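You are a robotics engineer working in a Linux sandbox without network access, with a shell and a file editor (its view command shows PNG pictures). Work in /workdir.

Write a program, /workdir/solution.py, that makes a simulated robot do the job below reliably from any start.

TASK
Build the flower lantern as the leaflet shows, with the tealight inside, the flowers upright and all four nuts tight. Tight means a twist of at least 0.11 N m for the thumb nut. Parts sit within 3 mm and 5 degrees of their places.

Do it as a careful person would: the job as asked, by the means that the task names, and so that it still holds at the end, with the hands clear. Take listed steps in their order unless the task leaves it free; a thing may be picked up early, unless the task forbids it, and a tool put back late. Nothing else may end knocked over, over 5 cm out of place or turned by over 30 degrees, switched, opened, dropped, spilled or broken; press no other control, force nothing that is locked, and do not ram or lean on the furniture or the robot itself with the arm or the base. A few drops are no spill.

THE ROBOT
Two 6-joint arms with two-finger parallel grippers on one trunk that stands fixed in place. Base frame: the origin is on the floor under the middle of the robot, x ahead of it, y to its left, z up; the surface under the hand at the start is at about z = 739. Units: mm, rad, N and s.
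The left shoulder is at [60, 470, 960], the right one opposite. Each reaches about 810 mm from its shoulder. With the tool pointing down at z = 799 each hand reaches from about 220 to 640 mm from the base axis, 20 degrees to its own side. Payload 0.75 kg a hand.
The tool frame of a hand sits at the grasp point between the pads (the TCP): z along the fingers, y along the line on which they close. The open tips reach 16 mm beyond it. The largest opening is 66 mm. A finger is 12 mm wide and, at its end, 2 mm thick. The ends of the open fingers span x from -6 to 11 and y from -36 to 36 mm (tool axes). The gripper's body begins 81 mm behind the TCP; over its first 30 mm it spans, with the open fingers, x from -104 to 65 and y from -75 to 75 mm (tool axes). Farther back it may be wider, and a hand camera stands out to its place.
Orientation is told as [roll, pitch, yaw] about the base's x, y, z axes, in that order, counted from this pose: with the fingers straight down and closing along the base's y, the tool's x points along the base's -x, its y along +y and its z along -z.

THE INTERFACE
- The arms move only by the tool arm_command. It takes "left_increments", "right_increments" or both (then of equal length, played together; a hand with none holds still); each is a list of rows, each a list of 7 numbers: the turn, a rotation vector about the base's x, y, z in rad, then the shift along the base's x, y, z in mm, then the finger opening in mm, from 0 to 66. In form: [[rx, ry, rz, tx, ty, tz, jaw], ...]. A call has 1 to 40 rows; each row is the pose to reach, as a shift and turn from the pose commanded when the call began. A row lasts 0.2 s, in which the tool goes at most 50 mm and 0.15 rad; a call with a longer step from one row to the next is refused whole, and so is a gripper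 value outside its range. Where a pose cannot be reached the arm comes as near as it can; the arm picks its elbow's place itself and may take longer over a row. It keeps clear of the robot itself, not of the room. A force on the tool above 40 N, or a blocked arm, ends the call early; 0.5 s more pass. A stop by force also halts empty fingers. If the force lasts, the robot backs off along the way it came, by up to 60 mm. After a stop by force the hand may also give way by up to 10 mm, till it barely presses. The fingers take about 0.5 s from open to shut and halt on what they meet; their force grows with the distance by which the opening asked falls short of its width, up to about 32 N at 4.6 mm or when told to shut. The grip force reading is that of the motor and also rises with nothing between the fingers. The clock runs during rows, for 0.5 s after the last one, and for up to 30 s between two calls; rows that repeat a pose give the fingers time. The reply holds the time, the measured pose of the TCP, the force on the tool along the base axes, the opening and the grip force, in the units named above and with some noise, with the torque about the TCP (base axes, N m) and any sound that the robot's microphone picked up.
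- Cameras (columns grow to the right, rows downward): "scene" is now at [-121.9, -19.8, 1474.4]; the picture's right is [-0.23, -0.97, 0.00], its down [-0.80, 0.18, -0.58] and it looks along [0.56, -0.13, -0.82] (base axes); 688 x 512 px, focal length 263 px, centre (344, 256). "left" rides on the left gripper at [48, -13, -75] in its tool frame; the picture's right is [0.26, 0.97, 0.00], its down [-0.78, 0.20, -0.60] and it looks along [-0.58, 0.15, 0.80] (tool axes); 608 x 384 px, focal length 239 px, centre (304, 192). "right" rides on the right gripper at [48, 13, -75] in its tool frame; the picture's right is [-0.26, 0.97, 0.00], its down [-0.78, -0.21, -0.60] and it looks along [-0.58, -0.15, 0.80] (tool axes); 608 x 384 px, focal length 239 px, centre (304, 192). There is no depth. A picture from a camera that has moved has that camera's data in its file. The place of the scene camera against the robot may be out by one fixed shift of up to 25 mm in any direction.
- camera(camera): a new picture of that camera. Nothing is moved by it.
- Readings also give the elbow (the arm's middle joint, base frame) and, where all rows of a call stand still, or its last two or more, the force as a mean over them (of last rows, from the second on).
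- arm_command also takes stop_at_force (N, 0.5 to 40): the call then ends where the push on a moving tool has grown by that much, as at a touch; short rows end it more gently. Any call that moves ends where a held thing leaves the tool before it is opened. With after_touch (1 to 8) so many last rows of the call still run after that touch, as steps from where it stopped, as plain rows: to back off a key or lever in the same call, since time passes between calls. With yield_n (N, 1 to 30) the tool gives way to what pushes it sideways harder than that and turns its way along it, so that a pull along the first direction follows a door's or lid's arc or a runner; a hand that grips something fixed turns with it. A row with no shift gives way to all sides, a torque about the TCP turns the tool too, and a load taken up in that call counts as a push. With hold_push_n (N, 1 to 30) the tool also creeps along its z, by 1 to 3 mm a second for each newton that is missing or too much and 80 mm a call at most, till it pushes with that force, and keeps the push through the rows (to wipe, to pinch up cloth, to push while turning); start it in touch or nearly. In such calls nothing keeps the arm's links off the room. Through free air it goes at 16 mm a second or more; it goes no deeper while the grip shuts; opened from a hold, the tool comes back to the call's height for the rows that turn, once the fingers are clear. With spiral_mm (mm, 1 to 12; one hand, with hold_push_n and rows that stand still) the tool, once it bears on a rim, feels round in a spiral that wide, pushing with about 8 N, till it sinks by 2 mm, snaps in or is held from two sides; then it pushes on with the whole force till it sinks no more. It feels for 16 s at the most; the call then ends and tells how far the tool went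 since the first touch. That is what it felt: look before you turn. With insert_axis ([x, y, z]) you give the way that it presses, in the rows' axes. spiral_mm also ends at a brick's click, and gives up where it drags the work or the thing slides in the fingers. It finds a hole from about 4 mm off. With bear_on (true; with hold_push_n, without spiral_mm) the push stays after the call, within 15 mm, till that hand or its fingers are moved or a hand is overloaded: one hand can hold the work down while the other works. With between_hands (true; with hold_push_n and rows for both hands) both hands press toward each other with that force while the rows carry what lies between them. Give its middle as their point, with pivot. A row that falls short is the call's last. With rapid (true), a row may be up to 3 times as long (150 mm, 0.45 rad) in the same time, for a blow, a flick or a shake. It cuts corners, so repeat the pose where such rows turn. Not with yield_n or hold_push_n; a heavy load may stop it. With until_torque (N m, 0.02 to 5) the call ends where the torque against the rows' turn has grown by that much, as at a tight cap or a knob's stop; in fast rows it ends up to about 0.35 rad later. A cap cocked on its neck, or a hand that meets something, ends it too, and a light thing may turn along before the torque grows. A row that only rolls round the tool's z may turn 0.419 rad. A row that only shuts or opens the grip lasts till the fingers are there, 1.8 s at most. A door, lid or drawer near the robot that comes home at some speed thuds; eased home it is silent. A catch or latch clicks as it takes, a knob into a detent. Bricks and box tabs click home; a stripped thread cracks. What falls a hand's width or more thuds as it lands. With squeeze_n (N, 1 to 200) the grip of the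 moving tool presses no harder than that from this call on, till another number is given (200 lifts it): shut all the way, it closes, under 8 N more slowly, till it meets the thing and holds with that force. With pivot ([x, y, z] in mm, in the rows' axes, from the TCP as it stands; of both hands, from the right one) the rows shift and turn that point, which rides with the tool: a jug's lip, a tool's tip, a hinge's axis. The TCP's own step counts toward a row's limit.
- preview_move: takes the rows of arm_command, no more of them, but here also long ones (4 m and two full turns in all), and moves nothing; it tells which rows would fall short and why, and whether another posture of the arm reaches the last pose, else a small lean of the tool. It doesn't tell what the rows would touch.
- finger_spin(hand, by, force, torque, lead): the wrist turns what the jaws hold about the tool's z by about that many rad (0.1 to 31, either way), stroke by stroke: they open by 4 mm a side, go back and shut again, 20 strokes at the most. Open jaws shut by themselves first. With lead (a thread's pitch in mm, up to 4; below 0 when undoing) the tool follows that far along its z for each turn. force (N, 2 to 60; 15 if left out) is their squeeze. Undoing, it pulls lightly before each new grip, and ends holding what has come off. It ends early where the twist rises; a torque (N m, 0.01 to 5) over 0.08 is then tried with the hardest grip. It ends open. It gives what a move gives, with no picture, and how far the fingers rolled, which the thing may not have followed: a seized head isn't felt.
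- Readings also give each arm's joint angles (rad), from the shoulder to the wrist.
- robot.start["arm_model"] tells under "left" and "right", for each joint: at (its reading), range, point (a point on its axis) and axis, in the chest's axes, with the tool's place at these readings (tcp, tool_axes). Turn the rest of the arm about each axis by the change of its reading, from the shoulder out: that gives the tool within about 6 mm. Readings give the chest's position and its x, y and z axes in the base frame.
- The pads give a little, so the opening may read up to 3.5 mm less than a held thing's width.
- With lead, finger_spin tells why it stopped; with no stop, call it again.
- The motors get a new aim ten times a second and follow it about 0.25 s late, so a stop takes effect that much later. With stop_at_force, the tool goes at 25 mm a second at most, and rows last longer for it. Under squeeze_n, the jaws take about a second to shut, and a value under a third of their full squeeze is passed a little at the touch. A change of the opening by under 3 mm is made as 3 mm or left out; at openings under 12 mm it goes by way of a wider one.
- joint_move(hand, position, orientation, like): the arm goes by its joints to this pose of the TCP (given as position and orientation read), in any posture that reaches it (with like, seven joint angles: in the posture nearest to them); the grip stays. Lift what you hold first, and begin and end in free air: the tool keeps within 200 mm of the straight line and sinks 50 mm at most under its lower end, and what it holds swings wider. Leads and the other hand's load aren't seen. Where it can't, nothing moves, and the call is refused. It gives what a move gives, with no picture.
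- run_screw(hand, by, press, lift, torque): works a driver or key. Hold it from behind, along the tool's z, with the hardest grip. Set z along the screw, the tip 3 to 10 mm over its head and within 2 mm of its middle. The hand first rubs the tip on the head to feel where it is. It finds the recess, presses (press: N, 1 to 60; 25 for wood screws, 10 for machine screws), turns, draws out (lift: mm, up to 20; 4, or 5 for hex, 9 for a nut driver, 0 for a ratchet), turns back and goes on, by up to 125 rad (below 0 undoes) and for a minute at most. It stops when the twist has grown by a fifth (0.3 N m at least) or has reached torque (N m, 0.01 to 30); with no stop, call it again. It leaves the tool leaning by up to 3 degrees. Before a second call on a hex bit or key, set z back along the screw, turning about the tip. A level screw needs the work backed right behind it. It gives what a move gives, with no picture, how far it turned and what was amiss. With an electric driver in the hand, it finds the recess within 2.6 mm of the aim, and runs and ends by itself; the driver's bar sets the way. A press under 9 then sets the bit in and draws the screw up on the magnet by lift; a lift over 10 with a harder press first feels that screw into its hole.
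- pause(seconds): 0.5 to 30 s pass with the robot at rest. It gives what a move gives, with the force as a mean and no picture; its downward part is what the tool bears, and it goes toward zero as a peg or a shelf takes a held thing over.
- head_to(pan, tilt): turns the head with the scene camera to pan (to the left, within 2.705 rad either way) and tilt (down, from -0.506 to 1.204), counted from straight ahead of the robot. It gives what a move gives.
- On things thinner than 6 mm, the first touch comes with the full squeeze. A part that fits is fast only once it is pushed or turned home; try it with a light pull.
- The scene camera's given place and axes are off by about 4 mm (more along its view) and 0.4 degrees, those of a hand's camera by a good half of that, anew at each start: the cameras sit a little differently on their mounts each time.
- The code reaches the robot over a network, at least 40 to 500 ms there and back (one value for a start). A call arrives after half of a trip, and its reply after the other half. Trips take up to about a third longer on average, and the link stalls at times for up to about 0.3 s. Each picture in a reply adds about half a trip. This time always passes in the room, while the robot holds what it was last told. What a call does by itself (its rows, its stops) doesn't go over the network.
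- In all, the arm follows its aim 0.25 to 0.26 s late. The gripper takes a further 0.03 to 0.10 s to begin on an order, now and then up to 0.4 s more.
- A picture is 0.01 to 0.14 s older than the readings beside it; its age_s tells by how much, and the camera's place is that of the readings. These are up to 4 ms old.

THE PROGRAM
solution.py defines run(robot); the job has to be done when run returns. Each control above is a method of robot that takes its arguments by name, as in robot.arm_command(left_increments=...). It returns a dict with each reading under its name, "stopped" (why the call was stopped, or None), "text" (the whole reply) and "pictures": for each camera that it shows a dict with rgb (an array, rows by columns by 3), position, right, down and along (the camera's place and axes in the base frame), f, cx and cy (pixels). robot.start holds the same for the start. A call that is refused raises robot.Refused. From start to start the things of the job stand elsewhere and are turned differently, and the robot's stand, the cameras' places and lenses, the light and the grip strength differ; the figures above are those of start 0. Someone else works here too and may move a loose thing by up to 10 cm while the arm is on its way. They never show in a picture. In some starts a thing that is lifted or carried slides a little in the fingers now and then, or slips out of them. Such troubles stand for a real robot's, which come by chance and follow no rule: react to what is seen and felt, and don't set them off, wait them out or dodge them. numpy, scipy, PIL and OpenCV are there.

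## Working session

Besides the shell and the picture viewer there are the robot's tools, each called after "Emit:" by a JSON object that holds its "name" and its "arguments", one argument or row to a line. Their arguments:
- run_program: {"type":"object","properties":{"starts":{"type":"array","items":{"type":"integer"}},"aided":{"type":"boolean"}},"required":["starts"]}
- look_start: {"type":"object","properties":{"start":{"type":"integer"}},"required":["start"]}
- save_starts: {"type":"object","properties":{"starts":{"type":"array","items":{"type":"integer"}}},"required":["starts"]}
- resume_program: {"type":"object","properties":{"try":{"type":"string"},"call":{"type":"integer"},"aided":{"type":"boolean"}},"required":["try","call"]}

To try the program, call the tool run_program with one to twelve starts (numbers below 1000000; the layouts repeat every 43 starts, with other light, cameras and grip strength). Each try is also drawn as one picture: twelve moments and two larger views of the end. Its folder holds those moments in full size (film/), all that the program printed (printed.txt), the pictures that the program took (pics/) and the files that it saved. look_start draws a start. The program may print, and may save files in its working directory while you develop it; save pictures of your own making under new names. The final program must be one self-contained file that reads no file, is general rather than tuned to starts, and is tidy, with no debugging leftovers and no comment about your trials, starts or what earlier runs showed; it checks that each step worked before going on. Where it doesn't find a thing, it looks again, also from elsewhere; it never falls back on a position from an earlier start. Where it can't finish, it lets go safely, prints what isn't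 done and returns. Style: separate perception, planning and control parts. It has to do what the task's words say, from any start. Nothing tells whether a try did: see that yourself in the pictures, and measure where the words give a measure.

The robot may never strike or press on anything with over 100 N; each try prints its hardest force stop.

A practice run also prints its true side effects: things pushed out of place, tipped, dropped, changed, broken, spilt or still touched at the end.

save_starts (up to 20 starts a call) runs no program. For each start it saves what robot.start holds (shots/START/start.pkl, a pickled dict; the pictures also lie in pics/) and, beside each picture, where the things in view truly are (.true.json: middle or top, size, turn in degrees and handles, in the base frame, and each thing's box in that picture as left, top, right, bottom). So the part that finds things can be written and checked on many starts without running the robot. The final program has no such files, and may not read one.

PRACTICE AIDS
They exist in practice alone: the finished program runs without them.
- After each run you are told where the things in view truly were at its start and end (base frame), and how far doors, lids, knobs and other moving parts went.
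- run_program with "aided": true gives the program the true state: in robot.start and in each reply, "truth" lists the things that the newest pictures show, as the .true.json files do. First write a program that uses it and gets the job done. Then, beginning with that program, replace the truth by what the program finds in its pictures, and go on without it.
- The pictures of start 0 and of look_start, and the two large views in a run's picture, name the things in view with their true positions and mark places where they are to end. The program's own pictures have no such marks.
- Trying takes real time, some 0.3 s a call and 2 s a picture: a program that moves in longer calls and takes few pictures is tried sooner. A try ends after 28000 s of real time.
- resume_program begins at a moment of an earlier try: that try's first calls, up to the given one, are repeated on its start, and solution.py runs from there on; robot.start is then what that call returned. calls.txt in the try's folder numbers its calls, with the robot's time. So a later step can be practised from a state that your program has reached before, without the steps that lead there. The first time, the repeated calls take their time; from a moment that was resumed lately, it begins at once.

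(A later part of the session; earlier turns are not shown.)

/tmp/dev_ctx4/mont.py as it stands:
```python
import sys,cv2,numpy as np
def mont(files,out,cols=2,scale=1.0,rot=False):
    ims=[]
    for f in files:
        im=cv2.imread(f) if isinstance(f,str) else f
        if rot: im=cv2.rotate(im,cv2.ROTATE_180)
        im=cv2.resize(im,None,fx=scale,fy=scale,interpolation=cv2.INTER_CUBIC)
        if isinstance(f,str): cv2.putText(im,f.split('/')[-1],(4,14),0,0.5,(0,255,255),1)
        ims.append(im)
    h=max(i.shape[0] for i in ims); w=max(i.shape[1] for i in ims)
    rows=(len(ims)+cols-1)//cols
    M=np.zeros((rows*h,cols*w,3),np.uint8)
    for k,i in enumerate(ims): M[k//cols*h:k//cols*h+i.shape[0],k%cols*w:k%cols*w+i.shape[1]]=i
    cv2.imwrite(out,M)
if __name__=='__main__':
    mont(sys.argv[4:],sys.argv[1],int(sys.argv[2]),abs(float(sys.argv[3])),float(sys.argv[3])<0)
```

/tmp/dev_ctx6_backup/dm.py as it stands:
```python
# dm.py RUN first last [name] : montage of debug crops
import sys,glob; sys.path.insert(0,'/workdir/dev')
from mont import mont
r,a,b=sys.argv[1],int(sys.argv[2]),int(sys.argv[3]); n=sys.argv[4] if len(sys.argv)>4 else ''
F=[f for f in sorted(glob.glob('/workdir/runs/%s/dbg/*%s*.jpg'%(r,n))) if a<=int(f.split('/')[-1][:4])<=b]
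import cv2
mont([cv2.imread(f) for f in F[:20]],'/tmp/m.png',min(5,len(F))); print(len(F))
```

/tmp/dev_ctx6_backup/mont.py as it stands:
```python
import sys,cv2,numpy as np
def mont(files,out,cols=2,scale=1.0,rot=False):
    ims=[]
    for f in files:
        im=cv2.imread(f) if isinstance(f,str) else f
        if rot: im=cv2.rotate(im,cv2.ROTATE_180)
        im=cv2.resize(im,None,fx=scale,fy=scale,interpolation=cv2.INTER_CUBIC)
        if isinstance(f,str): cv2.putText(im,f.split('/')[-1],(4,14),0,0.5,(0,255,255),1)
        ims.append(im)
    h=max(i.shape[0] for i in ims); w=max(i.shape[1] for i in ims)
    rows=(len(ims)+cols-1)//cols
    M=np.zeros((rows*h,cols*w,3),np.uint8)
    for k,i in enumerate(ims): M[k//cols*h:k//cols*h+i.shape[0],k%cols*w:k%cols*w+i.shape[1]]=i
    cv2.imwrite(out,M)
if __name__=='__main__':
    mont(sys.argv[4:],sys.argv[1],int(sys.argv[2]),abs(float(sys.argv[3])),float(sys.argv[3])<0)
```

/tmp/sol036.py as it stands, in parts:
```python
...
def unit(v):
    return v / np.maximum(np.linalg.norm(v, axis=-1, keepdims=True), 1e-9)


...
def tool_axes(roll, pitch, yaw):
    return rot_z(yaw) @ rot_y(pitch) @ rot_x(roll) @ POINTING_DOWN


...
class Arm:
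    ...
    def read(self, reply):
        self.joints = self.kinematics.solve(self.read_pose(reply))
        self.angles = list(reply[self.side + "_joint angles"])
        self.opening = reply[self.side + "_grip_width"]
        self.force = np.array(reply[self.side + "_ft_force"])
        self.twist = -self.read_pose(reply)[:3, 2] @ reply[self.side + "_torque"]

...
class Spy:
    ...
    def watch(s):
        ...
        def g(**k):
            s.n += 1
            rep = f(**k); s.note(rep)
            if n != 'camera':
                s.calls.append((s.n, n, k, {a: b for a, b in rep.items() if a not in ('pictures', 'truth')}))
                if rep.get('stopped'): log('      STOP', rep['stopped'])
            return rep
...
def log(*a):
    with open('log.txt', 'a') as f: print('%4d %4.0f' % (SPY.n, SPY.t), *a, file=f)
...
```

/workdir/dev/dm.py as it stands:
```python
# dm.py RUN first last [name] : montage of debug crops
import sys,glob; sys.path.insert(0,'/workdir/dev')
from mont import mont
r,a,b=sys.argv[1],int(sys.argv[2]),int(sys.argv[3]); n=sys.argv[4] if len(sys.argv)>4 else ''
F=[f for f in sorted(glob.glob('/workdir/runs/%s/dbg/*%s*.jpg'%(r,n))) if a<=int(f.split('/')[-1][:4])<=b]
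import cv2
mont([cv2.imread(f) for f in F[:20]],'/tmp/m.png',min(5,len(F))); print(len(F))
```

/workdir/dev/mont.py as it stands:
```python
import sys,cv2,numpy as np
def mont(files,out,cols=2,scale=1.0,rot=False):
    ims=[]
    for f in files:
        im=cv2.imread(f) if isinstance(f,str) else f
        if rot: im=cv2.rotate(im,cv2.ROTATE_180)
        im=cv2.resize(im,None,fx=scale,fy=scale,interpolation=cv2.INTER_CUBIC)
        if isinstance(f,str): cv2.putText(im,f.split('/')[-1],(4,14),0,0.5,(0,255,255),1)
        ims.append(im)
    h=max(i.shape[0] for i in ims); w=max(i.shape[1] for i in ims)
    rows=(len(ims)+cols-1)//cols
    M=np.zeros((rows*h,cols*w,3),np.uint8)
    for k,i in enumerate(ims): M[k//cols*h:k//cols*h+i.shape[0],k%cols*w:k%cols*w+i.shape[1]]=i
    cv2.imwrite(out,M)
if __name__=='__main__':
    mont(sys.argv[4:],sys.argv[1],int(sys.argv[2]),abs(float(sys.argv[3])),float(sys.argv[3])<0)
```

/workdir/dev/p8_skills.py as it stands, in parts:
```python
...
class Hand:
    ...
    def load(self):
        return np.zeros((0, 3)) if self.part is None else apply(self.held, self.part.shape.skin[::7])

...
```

```bash
cd /workdir; grep -H "DRAG" runs/03[1-8]_*/log.txt | grep "128\.\|114\." | sed 's/runs.//; s/.log.txt//' | cut -c1-150; cat /tmp/dz.py | head -30; grep -c DRAG runs/03[5-8]_*/log.txt | awk -F: '{s+=$2} END {print s, NR}'
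```

```text
035_start26: 983 1355 DRAG (334.5 -73.0 748.5 yaw -12.6 tilt 0.3) [40. 40.  0.] 3 of 3 right [  0.   0. 128.] 5
035_start26:1102 1532 DRAG (334.1 -71.7 747.8 yaw -12.7 tilt 0.5) [40. 40.  0.] 3 of 3 right [  0.   0. 128.] 5
038_start87: 658  894 DRAG (411.1 -72.1 749.7 yaw -58.8 tilt 0.4) [  0. -20.   0.] 2 of 2 right [  0.   0. 128.] 5
038_start87: 782 1066 DRAG (412.6 -83.3 752.2 yaw -60.7 tilt 0.4) [-20. 260.   0.] 14 of 14 left [  0.   0. 128.] 30
038_start96: 650  885 DRAG (400.2 -24.0 750.2 yaw 3.6 tilt 0.1) [ 40. 180.   0.] 10 of 10 left [  0.   0. 128.] 20
038_start96: 923 1256 DRAG (437.4 137.9 750.9 yaw -6.4 tilt 0.6) [-40.  40.   0.] 3 of 3 left [  0.   0. 128.] 0
import glob,re
for f in sorted(glob.glob('runs/03[1356]_start*/log.txt')):
    cur=None
    for l in list(open(f))+['0 0 END']:
        w=l.split()
        if len(w)<3: continue
        if w[2] in('BUILD','TROUBLE','SHIFT','DRAG','END'):
            if cur and len(cur)>5: print(*cur)
            cur=[f.split('/')[1].replace('_start',':'),w[-1],'post' if '85.]' in l else 'rod '] if w[2]=='DRAG' else None
        elif cur and w[2]=='drag': cur.append('%.0f'%(-1-float(re.findall(r'-?\d+\.?\d*',l[10:])[2])))
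71 36
```

```bash
cd /workdir; grep -n "TROUBLE\|DRAG\|sites\|BUILD\|SHIFT" runs/038_start96/log.txt | cut -c1-150 | sed -n '20,80p'; awk '$1>540' runs/038_start96/watch.txt | awk '{printf "%s %s %s %s; ", $1,$3,$4,$5}' | cut -c1-2500
```

```text
315: 337  472 BUILD pane (540.7 -150.9 747.6 yaw 0.1 tilt 2.3) seat 0 right 20
341: 367  511 sites 3.9 [(394, -14), (394, -14), (394, -14)]
342: 367  511 BUILD pane (540.6 -95.7 747.7 yaw 0.4 tilt 1.7) seat 2 right 20
368: 394  545 sites 3.8 [(394, -14), (394, -14), (394, -14)]
369: 394  545 BUILD pane (540.8 -40.0 749.6 yaw 0.1 tilt 2.7) seat 1 right 25
401: 428  588 sites 3.6 [(395, -12), (395, -12)]
402: 428  588 BUILD roof (379.6 290.8 751.1 yaw 11.4 tilt 0.3) seat 0 left 15
522: 557  747 TROUBLE <run_path>.Trouble: the roof doesn't go in ['work', 'step', 'step', 'build', 'feed']
568: 650  885 sites 19.1 [(440, 156)]
569: 650  885 DRAG (400.2 -24.0 750.2 yaw 3.6 tilt 0.1) [ 40. 180.   0.] 10 of 10 left [  0.   0. 128.] 20
586: 670  912 sites 6.5 [(437, 143)]
587: 670  912 BUILD nut (592.3 377.4 751.4 yaw -15.2 tilt 4.2) seat 3 left 0
669: 777 1045 sites 6.4 [(439, 140)]
670: 777 1045 SHIFT nut (316.9 144.5 745.4 yaw 0.1 tilt 44.4) -> (338.7 380.4 750.2 yaw -0.3 tilt 0.0) left -30 4.6
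684: 794 1073 sites 6.0 [(439, 140)]
685: 794 1073 BUILD nut (338.3 381.2 750.3 yaw -15.5 tilt 0.0) seat 2 left 0
754: 884 1189 sites 6.0 [(437, 138)]
755: 884 1189 SHIFT nut (344.1 -191.9 749.4 yaw -0.0 tilt 3.6) -> (336.6 -9.6 750.2 yaw -0.3 tilt 0.0) right 0 5.1
769: 902 1221 sites 3.4 [(437, 138)]
770: 902 1221 SHIFT nut (460.8 -148.1 748.4 yaw 0.0 tilt 0.1) -> (336.8 35.4 750.2 yaw -0.3 tilt 0.0) right -40 19.6
784: 923 1256 sites 0.0 [(437, 138)]
785: 923 1256 sites 12.2 [(397, 178)]
786: 923 1256 DRAG (437.4 137.9 750.9 yaw -6.4 tilt 0.6) [-40.  40.   0.] 3 of 3 left [  0.   0. 128.] 0
802: 937 1304 TROUBLE <run_path>.Trouble: the lantern is not where it was ['work', 'step', 'step', 'move_lantern', 'drag', 'locate_lantern']
807: 996 1386 sites 0.0 [(437, 137)]
808: 996 1386 BUILD nut (336.4 -10.6 750.1 yaw 89.8 tilt 1.5) seat 0 left 0
913:1127 1550 sites 0.0 [(440, 138)]
914:1127 1550 BUILD nut (338.1 33.6 750.2 yaw -60.5 tilt 0.8) seat 1 left 0
939:1157 1595 TROUBLE <run_path>.Trouble: the nut isn't seen on its rod ['work', 'step', 'step', 'build', 'screw_on', 'screw_down', 'regrip']
947:1216 1679 sites 3.0 [(440, 138)]
948:1216 1679 BUILD nut (403.0 179.5 863.1 yaw -0.1 tilt 18.8) seat 1 left 0
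974:1248 1736 TROUBLE <run_path>.Trouble: the nut isn't seen on its rod ['work', 'step', 'step', 'build', 'screw_on', 'screw_down', 'regrip']
641 roof 6.0 0; 642 roof 0.0 0; 643 roof 4.0 0; 644 roof 0.0 0; 645 roof 6.0 0; 646 roof 0.0 0; 657 base 4.0 4; 657 ight 6.0 4; 657 roof 6.0 5; 657 post@-45 7.0 4; 657 pane@-180 3.0 4; 657 post@45 1.0 4; 657 pane@-90 6.0 5; 657 post@-135 7.0 4; 657 pane@90 0.0 4; 657 post@135 1.0 4; 657 pane@0 3.0 4; 658 base 2.0 1; 658 ight 3.0 1; 658 roof 2.0 2; 658 post@-45 2.0 1; 658 pane@-180 0.0 1; 658 post@45 0.0 1; 658 pane@-90 1.0 1; 658 post@-135 2.0 1; 658 pane@90 0.0 1; 658 post@135 0.0 1; 658 pane@0 1.0 1; 659 base 3.0 3; 659 ight 5.0 3; 659 post@-45 5.0 3; 659 pane@-180 2.0 3; 659 post@45 1.0 3; 659 pane@-90 4.0 3; 659 post@-135 4.0 3; 659 pane@90 0.0 3; 659 post@135 0.0 3; 659 pane@0 2.0 3; 663 roof 4.0 4; 663 post@-135 6.0 4; 665 roof 1.0 2; 665 post@-45 3.0 2; 665 pane@-90 2.0 2; 665 post@-135 2.0 2; 665 post@135 0.0 1; 666 base 1.0 1; 666 ight 3.0 1; 666 post@-45 1.0 1; 666 pane@-180 0.0 1; 666 post@45 0.0 1; 666 pane@-90 0.0 1; 666 pane@90 0.0 1; 666 pane@0 0.0 1; 667 post@-135 0.0 0; 668 roof 0.0 0; 931 base 12.0 9; 931 ight 14.0 9; 931 roof 10.0 9; 931 post@-45 19.0 9; 931 pane@180 6.0 9; 931 post@45 12.0 9; 931 pane@-90 14.0 9; 931 post@-135 10.0 9; 931 pane@90 7.0 9; 931 post@135 3.0 9; 931 pane@0 15.0 9; 932 base 22.0 17; 932 ight 24.0 17; 932 post@-45 38.0 17; 932 pane@180 11.0 18; 932 post@45 23.0 17; 932 pane@-90 28.0 18; 932 post@-135 19.0 17; 932 pane@90 13.0 18; 932 post@135 4.0 17; 932 pane@0 30.0 18; 933 base 18.0 14; 933 ight 20.0 14; 933 post@-45 31.0 14; 933 pane@180 9.0 14; 933 post@45 19.0 14; 933 pane@-90 23.0 14; 933 post@-135 16.0 14; 933 pane@90 11.0 14; 933 post@135 4.0 14; 933 pane@0 24.0 14; 935 base 1.0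 0; 935 ight 2.0 0; 935 roof 0.0 0; 935 post@-45 0.0 0; 935 pane@180 -1.0 0; 935 post@45 0.0 0; 935 pane@-90 -1.0 0; 935 post@-135 0.0 0; 935 pane@90 -1.0 0; 935 post@135 0.0 0; 935 pane@0 0.0 0; 
```

```bash
cd /workdir; sed -n 402,568p runs/038_start96/log.txt | grep -v "true" | cut -c1-130 | sed 's/   */ /g' | head -110; python3 dev/dm.py 038_start96 428 470
```

```text
 428 588 BUILD roof (379.6 290.8 751.1 yaw 11.4 tilt 0.3) seat 0 left 15
 431 598 locate roof (379.9 291.0 750.2 yaw 11.4 tilt 0.3) [ 0.2 0.2 -0.9 -3.4 -7.5 1.4] 0.80 907
 434 602 at grip [ 0.2 0.3 -0.1 6.2 2. 4.1]
 435 603 width 30.4
 436 603 gripped [-0.1 -0.1 -0.5 -2.3 -1.1 -0.5] 0.79 564
 438 604 held [-0.1 0. 0.1 1.6 -2.2 0.3] 0.79 564
 440 608 held [ 0.2 -0. -0. -0.9 -1.3 -1.4] 0.73 564
 440 608 lantern (398.0 -12.6 745.4 yaw 4.1 tilt 0.1) [ 3.1 -0.3 -1.2 -7.3 1.5 -18.9] 0.68 628
 443 611 held [ -0.6 -0.1 0.3 -0.2 -12. 0.5] 0.79 567
 443 611 lantern (396.9 -11.2 745.3 yaw 3.6 tilt 0.0) [-1.2 1.3 -0.1 -1.3 -0.2 -8. ] 0.58 63
 447 615 above [-0.4 0.2 -1.9 15. 7.5 6. ] [ 5.9 -9.1 4.4] [ 0.21 -0.86 0.59 0.11 0.89 -1.01]
 448 617 in 4.8 [-7. 10.3 6. ]
 451 619 held [ 0. 0.2 -0.3 -3. 1.7 0.5] 0.78 561
 451 619 lantern (396.9 -11.2 745.3 yaw 3.6 tilt 0.0) [ 0. 0. 0. 0.1 -0.7 0. ] 0.00 0
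 453 622 above [-0.8 0.9 -2. 0.9 4.9 -2.6] [ 1.3 -1.5 9.3] [-0.04 0.84 3.75 0.15 -2.1 -0.55]
 454 623 in 4.0 [-0.1 -0.9 16.8]
 457 626 held [ 0.4 -0. -0.8 -1.9 10. -2.8] 0.77 558
 457 626 lantern (396.9 -11.2 745.3 yaw 3.6 tilt 0.0) [ 0. 0. 0. 0.1 -0.7 0. ] 0.00 0
 460 630 above [-0.1 0.2 -1.7 1.2 4. 1.7] [-1.7 -0.2 10.9] [ 0.49 7.4 3.59 1.05 -2.13 -3.31]
 461 632 in 4.5 [-2. -0.9 19.7]
 464 635 held [-0.1 -0.1 -0.2 2. -2.8 -1.9] 0.76 561
 464 635 lantern (396.9 -11.2 745.3 yaw 3.6 tilt 0.0) [ 0. 0. 0. 0.1 -0.7 0. ] 0.00 0
 468 639 above [-0.3 -0.2 -1.8 13.7 8.8 -0.8] [ 4.6 -7.4 4.9] [0.49 8.18 0.52 1.32 2.75 0.1 ]
 469 641 in 4.7 [-6.3 9.6 12.2]
 472 643 held [ -0.5 -0.1 -0. 2.6 -11.5 -0.8] 0.78 558
 472 643 lantern (396.9 -11.2 745.3 yaw 3.6 tilt 0.0) [ 0. 0. 0. 0.1 -0.7 0. ] 0.00 0
 476 648 above [-0.5 0.4 -1.9 1. 0.3 -1.1] [-6.2 10.8 6.1] [ 0.19 14.52 -2.2 -0.43 3.93 -1.81]
 477 649 in 4.7 [-1.2 0.6 20.6]
 480 652 held [-0.1 -0. -0.1 -0.2 -2.7 0.2] 0.78 561
 480 652 lantern (396.9 -11.2 745.3 yaw 3.6 tilt 0.0) [ 0. 0. 0. 0.1 -0.7 0. ] 0.00 0
 484 656 above [-0.8 0.2 -1.9 0.2 -0.4 2.8] [-1.1 3.2 9.9] [-1.38 17.24 -2.94 -4.02 4.39 2.23]
 485 658 in 4.7 [ 0.6 0.2 21.8]
 488 661 held [-0.1 -0. -0.1 1. -2.4 -1.5] 0.77 564
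 488 661 lantern (396.9 -11.2 745.3 yaw 3.6 tilt 0.0) [ 0. 0. 0. 0.1 -0.7 0. ] 0.00 0
 491 665 above [-0.6 1.7 -1.8 4.8 2.7 0.7] [ 0.4 -3.9 17.1] [-1.38 17.68 -1.38 1.68 1.4 -0.32]
 492 666 in 4.8 [-2.6 0.7 21.6]
 495 669 held [-0.3 -0.1 -0. 0.7 -5.3 -2.6] 0.76 576
 495 669 lantern (396.9 -11.2 745.3 yaw 3.6 tilt 0.0) [ 0. 0. 0. 0.1 -0.7 0. ] 0.00 0
 498 673 above [ 1.5 2.5 -1.8 2.9 -1.5 4.7] [-8.8 7.5 9.1] [ 5.4 21.67 -3.87 1.67 2.67 -0.41]
 499 674 in 4.5 [-3.5 -0.9 22.8]
 502 677 held [-0.1 0.1 0. -1.3 -2.3 -0.8] 0.75 576
 502 677 lantern (396.9 -11.2 745.3 yaw 3.6 tilt 0.0) [ 0. 0. 0. 0.1 -0.7 0. ] 0.00 0
 506 681 above [-0.3 -0.5 -2.1 6.7 1.5 8.1] [ 5.9 -8.1 6.2] [ 2.56 23.08 0.01 -2.12 7.32 -2.16]
 507 683 in 5.0 [-4.7 6.6 20.8]
 510 685 held [ -0.5 -0.1 0.1 4.2 -19. 5.7] 0.74 576
 510 685 lantern (396.7 -11.3 745.3 yaw 4.1 tilt 0.0) [-0.2 -0. 0. 0.1 -0.7 9. ] 0.80 27
 511 688 above [-2.3 -0.9 -2. 2.9 3.4 -0.8] [-0.5 2.3 11.2] [ 0.39 22.31 2.67 -1.32 4.59 -3.07]
 512 689 in 4.8 [-1.1 3.6 23.6]
 515 692 held [ -0.4 -0.1 -0.1 2.8 -10.3 2.4] 0.77 588
 515 692 lantern (397.0 -10.8 745.3 yaw 4.1 tilt 0.0) [ 0.1 0.4 -0. 0.2 -0.7 8.8] 0.79 27
 517 695 above [-2.5 -0.5 -2. 2.3 5.1 -2.3] [-4.2 12. 10.9] [-4.36 24.55 1.44 -1.37 2.67 -5.33]
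 518 696 in 4.9 [ 2.4 0.6 24.5]
 521 699 held [-0.2 0.1 -0.1 -0.7 -7.2 9. ] 0.73 588
 521 699 lantern (397.0 -11.3 745.3 yaw 4.3 tilt 0.0) [ 0.1 -0.1 0. 0.1 -0.7 12.5] 0.80 30
 522 701 above [-0.2 -0.4 -2.3 0.4 3.8 1.9] [-5.5 12.5 10.6] [-4.08 24.92 2.02 -1.99 2.24 -2.67]
 523 703 in 4.8 [ 0.3 2.4 26.7]
 526 706 held [-0.1 0. -0.1 2.1 -6. 5. ] 0.74 588
 526 706 lantern (396.8 -11.2 745.3 yaw 4.5 tilt 0.0) [-0. 0.1 -0. 0.1 -0.7 15.8] 0.91 33
 527 708 above [ 3.1 2.2 -2.2 2.8 -1.1 3.9] [-7.8 10.6 10.2] [-1.81 25.88 -0.62 -0.98 3.41 -2.67]
 528 709 in 5.0 [-2.5 1.6 25.7]
 531 712 held [-0. 0. -0. 1.1 -4.4 7.6] 0.76 603
 531 712 lantern (397.4 -11.3 745.3 yaw 4.4 tilt 0.0) [ 0.5 -0.1 0. 0.1 -0.6 14.8] 0.81 30
 532 714 above [ 0.6 2.1 -2.2 6.6 2.6 4.2] [ 3. -6.4 19. ] [-1.75 26.62 -2.21 -0.98 6.49 -3.16]
 533 716 in 4.9 [-3.2 -0.2 26.1]
 536 719 held [ -0.2 -0.1 -0. 2. -10.6 8.8] 0.77 611
 536 719 lantern (397.5 -11.2 745.3 yaw 4.4 tilt 0.0) [ 0.6 0. 0. 0.1 -0.6 14.2] 0.81 30
 540 723 above [ 1.2 1.3 -2.4 8.5 9.6 0.5] [ 2.8 -6.9 7.6] [-1.47 27.35 -0.9 5.28 8.47 0.27]
 541 725 in 5.2 [-5.1 4.4 20.7]
 544 728 held [ -0.2 -0. -0. 3.1 -13.4 7.7] 0.74 602
 544 728 lantern (397.5 -10.0 745.3 yaw 4.5 tilt 0.0) [ 0.6 1.3 -0.1 0.2 -0.8 15. ] 0.94 36
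 545 730 above [-1.4 -0.7 -2.5 -2.2 2.9 3.6] [-3.7 6.8 10.4] [-1.62 27.3 1.11 5.03 4.19 -2.86]
 546 732 in 5.1 [ 0.6 1.3 27.1]
 549 735 held [ 0. 0. -0.1 1.3 -7.3 15.7] 0.77 602
 549 735 lantern (397.6 -11.2 745.3 yaw 4.7 tilt 0.0) [ 0.7 0.1 -0. 0.1 -0.6 19.2] 0.93 36
 550 737 above [-1. -1.5 -2.6 -6.3 1.4 5. ] [-6.3 11.7 10.5] [-1.79 26.01 5.82 4.34 -0.83 -4.22]
 551 739 in 5.2 [-0.7 1. 27.7]
 554 741 held [-0. -0. 0.1 3.5 -3.4 20.1] 0.75 608
 554 741 lantern (397.8 -10.7 745.3 yaw 4.6 tilt 0.0) [ 0.9 0.6 -0. 0.2 -0.7 16.9] 0.94 36
 555 744 above [-0.3 0.3 -2.5 -2. 2. 2.7] [-1.3 1. 16.7] [-1.1 25.86 7.34 3.57 -3.18 -2.41]
 556 745 in 5.3 [-2. 0.6 27.4]
 557 747 TROUBLE <run_path>.Trouble: the roof doesn't go in ['work', 'step', 'step', 'build', 'feed']
 616 830 lantern (398.8 -19.2 748.0 yaw 5.0 tilt 0.5) [ 2. -8. 2.7 6.2 -5.7 23.8] 0.83 9096
 616 830 nut 0.00 (460.8 -148.1 754.1 yaw 0.0 tilt 0.1) 0.96 919
 616 830 nut 0.00 (592.2 377.8 757.1 yaw -15.2 tilt 4.2) 0.78 295
 616 830 nut 0.00 (344.3 -192.1 755.2 yaw -0.0 tilt 3.6) 0.95 830
 616 830 nut 0.00 (313.0 144.2 749.5 yaw 0.5 tilt 45.6) 0.54 635
 616 830 nut 0.00 (312.9 144.2 749.5 yaw 0.1 tilt 44.4) 0.54 635
 616 830 nut 0.00 (605.1 398.4 744.0 yaw -0.1 tilt 11.0) 0.29 163
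 616 830 nut 0.00 (312.5 158.4 754.7 yaw 2.7 tilt 86.5) 0.21 595
 616 830 nut 0.00 (312.9 144.2 749.5 yaw 0.1 tilt 44.4) 0.54 635
 616 830 nut 0.00 (605.1 398.4 744.0 yaw -0.1 tilt 11.0) 0.29 163
 616 830 nut 0.00 (312.5 158.4 754.7 yaw 2.7 tilt 86.5) 0.21 595
 618 843 held [ 0.1 0.1 0.2 -3. -4.6 12.5] 0.76 602
 618 843 lantern (400.7 -23.7 748.3 yaw 3.5 tilt 0.4) [ 1.9 -4.4 0.3 -7.8 -1.4 -25.8] 0.77 785
 621 847 held [-0.1 0.1 0. 1.2 0.7 1.3] 0.76 605
 621 847 lantern (399.7 -22.5 748.3 yaw 4.0 tilt 0.0) [-1. 1.2 -0.1 1.8 6.3 8.4] 0.98 30
 622 848 above [ 0.3 -0.4 0.4 0.5 -2.5 -0.6] [-7. 10.5 -2.5] [-1.57 5.37 -8.85 0.7 5.66 0.11]
 623 850 in 2.2 [ 2.3 -3.6 16.3]
 626 853 held [ 0.2 0. -0. -0.6 5. 0.2] 0.78 599
 626 853 lantern (400.0 -23.1 748.3 yaw 3.8 tilt 0.0) [-0.7 0.6 -0. 1.8 6.4 5.5] 1.00 24
 627 855 above [ 0.7 0.1 0.4 -1.9 -1.1 -3.2] [ 8.4 -13.2 0.3] [-1.18 4.85 -8.23 0.7 5.47 1.45]
 628 856 in 2.2 [-2.7 0.9 12.9]
 631 859 held [-0. -0. -0. -1.5 -1.8 -2. ] 0.78 599
 631 859 lantern (400.1 -22.8 748.3 yaw 4.0 tilt 0.0) [-0.6 0.8 -0. 1.8 6.4 9.4] 0.96 30
 633 862 above [-0. -0.6 0.9 -2. 0.4 -2.3] [0.4 0.5 8.3] [-0.85 4.06 -6.08 -0.55 -0.24 3.67]
 634 864 in 2.1 [-0.9 -0.8 17.9]
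 637 867 held [ 0.4 0. -0. -0. 11. -2.8] 0.75 599
 637 867 lantern (400.4 -22.9 748.3 yaw 4.3 tilt 0.0) [-0.3 0.8 -0. 1.8 6.4 14. ] 1.00 30
 640 870 above [-0.3 0.3 0.2 2.4 -2.6 0.1] [ 7.7 -10.7 -0.7] [-0.85 1.31 -5.57 -1.29 1.19 1.37]
 641 872 in -4.4 [-0.4 -0.5 3.2]
13
```

View /tmp/m.png

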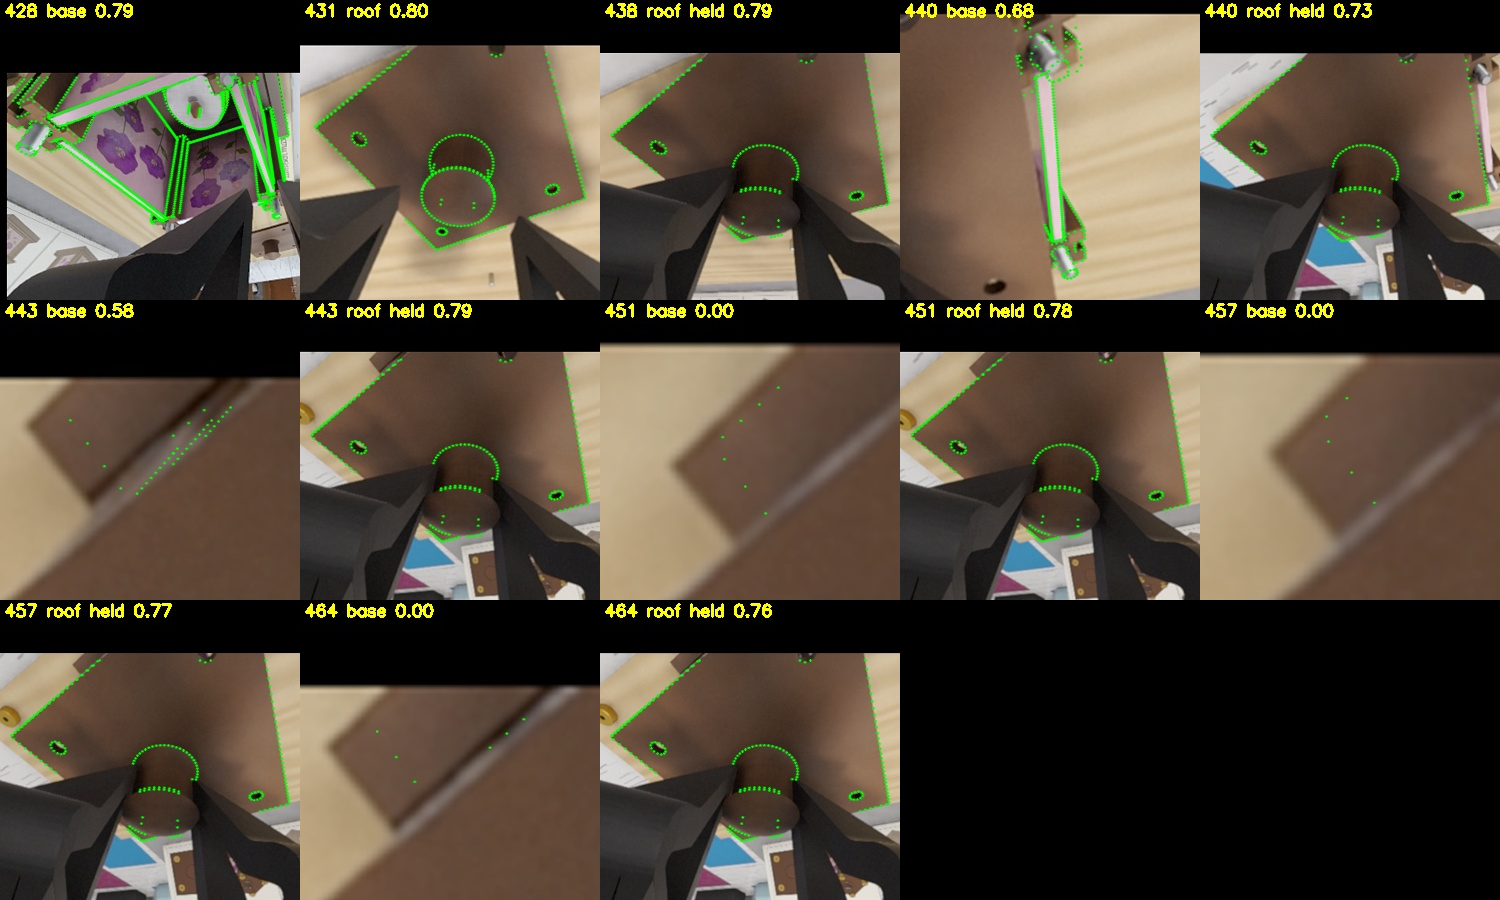

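```bash
cd /workdir
python3 - <<'EOF'
import glob,re
for f in sorted(glob.glob('runs/03[3568]_start*/log.txt')):
    L=open(f).read().split('\n'); out=[]; on=False; prev=None; side=None
    for l in L:
        w=l.split()
        if len(w)<3: continue
        if w[2]=='BUILD':
            on=w[3]=='roof'
            if on: out.append(prev[0]+'>'+w[-2][0])
            prev=w[-2]
        if w[2] in('SHIFT','DRAG'): on=False
        if on and w[2]=='in': out.append(w[3])
    if out: print(f.split('/')[1].replace('_start',':'),out[0],len(out)-1,end=' | ')
EOF
echo; sed -n 914,975p runs/038_start96/log.txt | cut -c1-140 | sed 's/   */ /g'
```

```text
033:109 r>l 1 | 033:45 r>l 4 | 033:46 r>l 1 | 033:50 r>l 1 | 033:54 r>r 4 | 033:63 r>l 1 | 033:67 r>l 1 | 033:72 r>r 1 | 035:13 r>r 5 | 035:14 r>l 1 | 035:17 r>l 1 | 035:18 r>l 1 | 035:19 r>r 2 | 035:21 r>l 1 | 035:22 r>l 1 | 035:25 r>l 1 | 035:26 r>l 1 | 035:27 r>l 1 | 035:30 r>l 5 | 035:5 r>r 2 | 036:152 r>l 1 | 036:153 r>l 1 | 036:31 r>r 1 | 036:32 r>l 1 | 036:33 r>l 1 | 036:36 r>r 1 | 036:38 r>l 2 | 036:39 r>l 12 | 036:40 r>l 1 | 036:41 r>l 1 | 036:42 r>r 1 | 038:115 r>l 4 | 038:129 r>l 1 | 038:141 r>l 1 | 038:188 r>l 1 | 038:195 r>l 1 | 038:37 r>l 5 | 038:57 r>l 1 | 038:60 r>l 5 | 038:87 r>l 1 | 038:94 r>r 1 | 038:96 r>l 22 | 
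1127 1550 BUILD nut (338.1 33.6 750.2 yaw -60.5 tilt 0.8) seat 1 left 0
1129 1555 locate nut (338.5 33.6 750.0 yaw -60.5 tilt 0.0) [ 0.5 -0. -0.3 13.2 6.9 0. ] 0.78 295
1129 1555 true [341.0, 36.0, 756.0] 10.0 0 mine-true [-2.5 -2.4 -0.3]
1132 1559 at grip [ 0.1 0. 0.3 0.9 -3.5 0.8]
1133 1560 width 18.3
1134 1560 gripped [-1. -0.2 -0.3 -0. 3.1 0.1] 0.90 177
1136 1562 held [-0.3 0.2 0.8 -0.3 2.3 0. ] 0.89 179
1136 1562 true [340.0, 35.0, 779.0] 10.0 0 mine-true [-1.1 -2.8 -0.9]
1136 1562 reversal -0.67
1138 1569 held [-0.3 0. 0.3 -0.1 1.7 -0. ] 0.67 179
1138 1569 true [409.0, 188.0, 922.0] -159.0 1 mine-true [-1. -3.3 -1. ]
1138 1569 lantern (440.9 136.2 752.4 yaw -8.6 tilt 0.5) [ 0.5 -1.7 1.8 -3.8 1.8 2.5] 0.67 697
1138 1569 true [442.0, 141.0, 810.0] 82.0 0 mine-true [-0.8 -4.4 1.9]
1142 1578 lantern (440.7 136.4 752.0 yaw -8.1 tilt 0.3) [-0.2 0.2 -0.4 5.6 0.2 10. ] 0.61 720
1142 1578 true [442.0, 141.0, 810.0] 82.0 0 mine-true [-0.9 -4.5 1.5]
1142 1578 tip [ 0.8 -0.6 -0.7] 0.46 61 [ 0.12 -0.63] [ 0.99 -0.85]
1144 1580 held [-0. -0. 0. -0.8 1. -0. ] 0.73 179
1144 1580 true [409.0, 185.0, 889.0] -159.0 0 mine-true [-0.9 -4.1 -1.4]
1149 1584 above [ 0.5 0.3 2.7 5.6 -5.8 4.3] [-0.3 0.9 0.7] [-0.35 0.01 18.76]
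1150 1586 on rod -3.2 [-1. -0.2 10.6]
1153 1590 held [ 0.1 -0.1 -3.4 -0.1 -0.4 0.1] 0.50 162
1153 1590 true [405.0, 183.0, 875.0] -125.0 2 mine-true [ 0.5 -3.8 -0.1]
1153 1590 height 6.0
1157 1595 nut gap 6.05 [4.3 4.9 0.1] 0.25 [-3.24 -7.84 14.54]
1157 1595 true [403.0, 182.0, 872.0] -113.0 35 mine-true [9.5 4.1 2.9]
1157 1595 TROUBLE <run_path>.Trouble: the nut isn't seen on its rod ['work', 'step', 'step', 'build', 'screw_on', 'screw_down', 'regrip']
1216 1679 lantern (440.5 137.8 749.9 yaw -9.1 tilt 0.3) [ -1.1 2.1 -2.1 1.7 -0.7 -18.1] 0.68 8473
1216 1679 nut 0.00 (401.4 178.4 868.6 yaw -0.1 tilt 18.8) 0.68 1140
1216 1679 nut 0.00 (443.6 -32.9 757.8 yaw 0.1 tilt 6.2) 0.05 607
1216 1679 nut 0.00 (532.1 27.7 755.9 yaw 0.0 tilt 0.0) 0.00 0
1216 1679 nut 0.00 (401.4 178.4 868.6 yaw -0.1 tilt 18.8) 0.68 1140
1216 1679 nut 0.00 (443.6 -32.9 757.8 yaw 0.1 tilt 6.2) 0.05 607
1216 1679 nut 0.00 (532.1 27.7 755.9 yaw 0.0 tilt 0.0) 0.00 0
1216 1679 sites 3.0 [(440, 138)]
1216 1679 BUILD nut (403.0 179.5 863.1 yaw -0.1 tilt 18.8) seat 1 left 0
1218 1692 locate nut (401.4 178.8 863.2 yaw -0.1 tilt 0.0) [ -1.6 -0.6 0.1 -187.7 269.2 -0.1] 0.61 288
1218 1692 true [403.0, 182.0, 872.0] -113.0 35 mine-true [-1.6 -3.2 -3. ]
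1226 1700 at grip [ 0.3 -0.8 1.7 7.1 1.1 -2.3]
1227 1701 width 17.1
1228 1701 gripped [-1.1 0.4 -0.5 0.3 1.1 -0.1] 0.27 155
1230 1703 held [ 0.3 -0.1 -0.5 -0.6 -0.2 -0.2] 0.35 164
1230 1703 true [401.0, 184.0, 896.0] -109.0 40 mine-true [-1.8 -4.8 -3.1]
1230 1703 reversal -0.97
1232 1711 held [-0. -0.1 -0.3 0.3 0.5 -0.1] 0.34 162
1232 1711 true [410.0, 188.0, 923.0] 141.0 40 mine-true [-1.5 -2.6 -2.2]
1232 1711 lantern (441.7 135.6 752.6 yaw -8.8 tilt 0.5) [ 1.2 -2.2 2.7 -8.2 -2.7 4.7] 0.68 702
1232 1711 true [442.0, 141.0, 810.0] 82.0 0 mine-true [-0.2 -4.9 2.1]
1236 1720 lantern (441.9 135.6 752.4 yaw -8.4 tilt 0.5) [ 0.3 -0. -0.1 1.5 2.9 8.1] 0.61 705
1236 1720 true [442.0, 141.0, 810.0] 82.0 0 mine-true [ 0.2 -5. 1.9]
1236 1720 tip [ 0.8 -1.3 -0.2] 0.45 64 [-0.26 1.46] [ 0.81 -1.34]
1238 1722 held [ 0.1 0.1 -0. 0.1 0.2 -0.1] 0.36 159
1238 1722 true [411.0, 182.0, 889.0] 142.0 40 mine-true [-2.4 -2.3 -1.6]
1239 1724 above [-0.3 -0.1 0.5 -2.1 2.4 -0.3] [ 1.3 -0.8 1.4] [-1.29 0.21 15.43]
1240 1725 on rod -0.6 [-1.3 1.1 11.3]
1243 1729 held [ 0.3 0.1 -0.1 -0.1 -0.2 -0.2] 0.33 159
1243 1729 true [406.0, 182.0, 874.0] -168.0 33 mine-true [-2. -3.1 -3. ]
1243 1729 height 1.8
1245 1732 lifted 1.9 882.9395156784499
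1248 1736 nut gap -1.38 [-3.8 -3.6 -3.2] 0.35 [ 2.34 1.94 24.48]
1248 1736 true [408.0, 180.0, 872.0] -173.0 29 mine-true [-2.3 -3.1 -4.3]
1248 1736 TROUBLE <run_path>.Trouble: the nut isn't seen on its rod ['work', 'step', 'step', 'build', 'screw_on', 'screw_down', 'regrip']
1307 1819 lantern (444.4 138.5 749.4 yaw -10.5 tilt 0.3) [ 1.8 4.1 -3. 3.9 -0.9 -38.3] 0.61 8156
```

```bash
cd /workdir
cat > /tmp/k.py <<'EOF'
exec(open('/workdir/dev/offl.py').read())
for run,a,b,side in (('035_start26',983,1000,'right'),('035_start26',1102,1120,'right'),('038_start87',658,668,'right'),('038_start87',788,799,'left'),('038_start96',650,668,'left'),('038_start96',923,935,'left')):
    C=[c for c in pickle.load(open('runs/%s/calls.pkl'%run,'rb')) if a<=c[0]<=b and c[1]=='arm_command' and side+'_increments' in c[2]]
    W={int(l.split()[0]):l.split()[4] for l in open('runs/%s/watch.txt'%run) if l.split()[2]=='base'}
    print(run,end=': ')
    for c in C:
        r=c[3]; row=np.array(c[2][side+'_increments'][-1]); R=tool_axes(*r[side+'_orientation'])
        if r[side+'_grip_width']<33 and np.hypot(*row[3:5])>8: print('%d ang %.0f F %.0f z %.0f tip %s |'%(c[0],np.degrees(np.arccos(abs(unit(R[:2,1])@unit(row[3:5])))),np.hypot(*r[side+'_ft_force'][:2]),r[side+'_position'][2],W.get(c[0],'')),end=' ')
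    print()
EOF
python3 /tmp/k.py
```

```text
035_start26: 
035_start26: 1110 ang 82 F 15 z 897 tip 10 | 1111 ang 80 F 12 z 904 tip 21 | 1112 ang 2 F 4 z 900 tip  | 1113 ang 41 F 8 z 901 tip  | 
038_start87: 665 ang 55 F 13 z 882 tip  | 
038_start87: 789 ang 56 F 14 z 885 tip  | 790 ang 17 F 12 z 885 tip 1 | 791 ang 17 F 5 z 885 tip  | 792 ang 22 F 8 z 885 tip  | 793 ang 57 F 12 z 884 tip  | 794 ang 62 F 11 z 884 tip  | 795 ang 62 F 11 z 885 tip  | 796 ang 73 F 10 z 892 tip 11 | 797 ang 62 F 9 z 894 tip 16 | 798 ang 73 F 7 z 894 tip 27 | 799 ang 63 F 6 z 893 tip 33 | 
038_start96: 657 ang 41 F 13 z 892 tip 4 | 658 ang 3 F 9 z 887 tip 1 | 659 ang 41 F 10 z 888 tip 3 | 660 ang 42 F 12 z 888 tip  | 661 ang 43 F 12 z 888 tip  | 662 ang 42 F 9 z 888 tip  | 663 ang 42 F 11 z 888 tip  | 664 ang 42 F 11 z 888 tip  | 665 ang 3 F 10 z 885 tip  | 666 ang 8 F 2 z 884 tip 1 | 
038_start96: 931 ang 86 F 13 z 894 tip 9 | 932 ang 82 F 11 z 900 tip 17 | 934 ang 89 F 4 z 897 tip  | 
```

```bash
cd /workdir; cat > /tmp/ns.py <<'EOF'
import glob,re,sys,numpy as np
num=lambda s:[float(x) for x in re.findall(r'-?\d+\.?\d*',s)]
rows=[]
for f in sorted(glob.glob('runs/0%s_start*/log.txt'%(sys.argv[1] if len(sys.argv)>1 else '3[68]'))):
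    L=open(f).read().split('\n')
    for i,l in enumerate(L):
        if ' on rod ' in l:
            on=num(l[10:]); nx=L[i+1:i+12]
            h=[x for x in nx if ' held ' in x][:1]; t=[x for x in nx if ' true ' in x][:1]; ht=[x for x in nx if ' height ' in x][:1]; g=[x for x in nx if 'nut gap' in x][:1]
            ab=num([x for x in L[i-3:i] if ' above ' in x][-1][10:]); tip=num([x for x in L[max(0,i-30):i] if ' tip ' in x][-1][10:])
            if h and t and ht: rows.append((f.split('/')[1].replace('_start',':'),int(l.split()[0]),on[0],on[3],*num(h[0][10:])[:3],num(h[0][10:])[6],num(t[0][10:])[2],num(ht[0][10:])[0],num(g[0][10:])[0] if g else -9,ab[2],tip[2]))
A=np.array([r[2:] for r in rows]); names='left Fz dx dy dz supp truez height gap abovez tipz'.split()
print(len(rows))
for k,n in enumerate(names): print(n,np.percentile(A[:,k],[0,5,25,50,75,95,100]).round(1))
for r in rows:
    if r[8]>873.5 or abs(r[6])>2.2 or r[9]>5.5: print(*r)
EOF
python3 /tmp/ns.py; grep -h -A1 "gripped" runs/03[68]_*/log.txt >/dev/null; python3 - <<'EOF'
import glob,re,numpy as np
S=[]
for f in sorted(glob.glob('/workdir/runs/03[568]_start*/log.txt')):
    nut=False
    for l in open(f):
        w=l.split()
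        if len(w)>3 and w[2] in('BUILD','SHIFT','DRAG'): nut=w[3]=='nut'
        if nut and w[2]=='held': S.append((float(w[-2]),f.split('/')[3],w[0]))
print(len(S),np.percentile([s[0] for s in S],[1,3,5,10,25,50])); print([(a,b[:3]+b[9:],c) for a,b,c in S if a<0.5])
EOF
```

```text
87
left [-5.3 -4.1 -3.2 -2.8 -2.2 -1.1  0.2]
Fz [-1.2  3.9 11.2 13.  14.1 15.9 17.8]
dx [-2.3 -1.7 -0.8 -0.4 -0.1  0.4  1.3]
dy [-0.4 -0.3 -0.2 -0.1 -0.   0.3  0.5]
dz [-4.3 -3.6 -1.4 -0.3  0.1  0.7  0.9]
supp [0.3 0.5 0.7 0.8 0.8 0.9 0.9]
truez [872.  872.  872.  872.  872.  873.7 875. ]
height [1.  2.9 3.9 4.6 5.2 7.1 8.9]
gap [-9.  -6.7  4.7  5.2  5.6  6.5  7.9]
abovez [-2.  -1.  -0.3  0.4  1.4  3.1  5.1]
tipz [-3.9 -2.7 -2.  -1.2 -0.6  0.5  1. ]
036:152 974 -2.0 14.1 -0.6 -0.3 -2.6 0.73 872.0 6.6 6.51 -0.1 0.9
036:31 514 -1.9 11.6 0.0 -0.2 -4.1 0.83 872.0 4.2 4.96 -0.1 -1.2
036:32 484 -2.2 11.8 0.3 -0.1 -4.0 0.88 873.0 4.9 5.5 -2.0 0.9
036:38 549 -3.6 13.7 -2.3 -0.1 -2.7 0.92 873.0 5.2 5.93 0.8 0.3
036:38 756 0.2 8.1 0.3 -0.3 -1.2 0.59 874.0 8.9 -9 -0.5 -0.6
036:38 769 -1.5 16.4 -0.6 -0.1 -0.3 0.74 872.0 5.7 7.26 -0.5 -0.5
036:38 882 -1.0 16.0 -0.6 -0.2 0.6 0.61 872.0 5.7 7.93 0.4 1.0
036:40 491 -5.3 2.3 -0.6 -0.1 -2.6 0.91 872.0 4.7 4.95 -0.1 -2.1
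036:41 470 -2.0 0.9 -0.4 -0.1 0.4 0.82 873.0 5.7 5.43 0.1 -1.8
036:41 758 -0.5 13.7 0.4 0.1 -1.2 0.76 875.0 7.7 -9 -0.5 -1.3
038:115 758 -1.2 11.8 1.0 -0.0 -2.6 0.6 874.0 7.2 -9 0.7 0.3
038:115 879 -2.5 14.0 -1.8 0.4 -2.6 0.68 872.0 7.3 -9 2.2 -1.2
038:115 892 -2.4 15.1 -1.6 0.3 -4.3 0.64 872.0 6.9 6.26 0.0 -0.3
038:129 435 -2.0 4.6 -0.3 0.0 0.2 0.89 873.0 5.8 5.04 5.1 -2.3
038:129 669 -4.1 9.6 -1.5 -0.0 -4.2 0.5 872.0 7.7 -9 1.0 -2.1
038:60 780 -2.8 12.1 -1.8 0.3 -3.7 0.9 872.0 6.1 5.64 2.9 -2.2
038:60 1011 -1.9 11.7 -1.2 -0.1 -1.5 0.77 872.0 5.6 5.49 0.1 -1.2
038:94 643 -3.1 12.7 -1.1 0.2 -2.2 0.83 872.0 6.0 6.51 -0.9 -0.7
038:96 693 -2.0 14.5 0.3 -0.2 -1.3 0.8 872.0 6.3 4.62 3.6 -0.6
038:96 1150 -3.2 10.6 0.1 -0.1 -3.4 0.5 875.0 6.0 6.05 2.7 -0.7
038:96 1240 -0.6 11.3 0.3 0.1 -0.1 0.33 874.0 1.8 -1.38 0.5 -0.2
677 [0.4628 0.59   0.63   0.69   0.76   0.84  ]
[(0.44, '038115', '92'), (0.48, '03857', '705'), (0.47, '03857', '707'), (0.0, '03887', '505'), (0.47, '03894', '315'), (0.44, '03894', '758'), (0.48, '03896', '816'), (0.35, '03896', '1230'), (0.34, '03896', '1232'), (0.36, '03896', '1238'), (0.33, '03896', '1243')]
```

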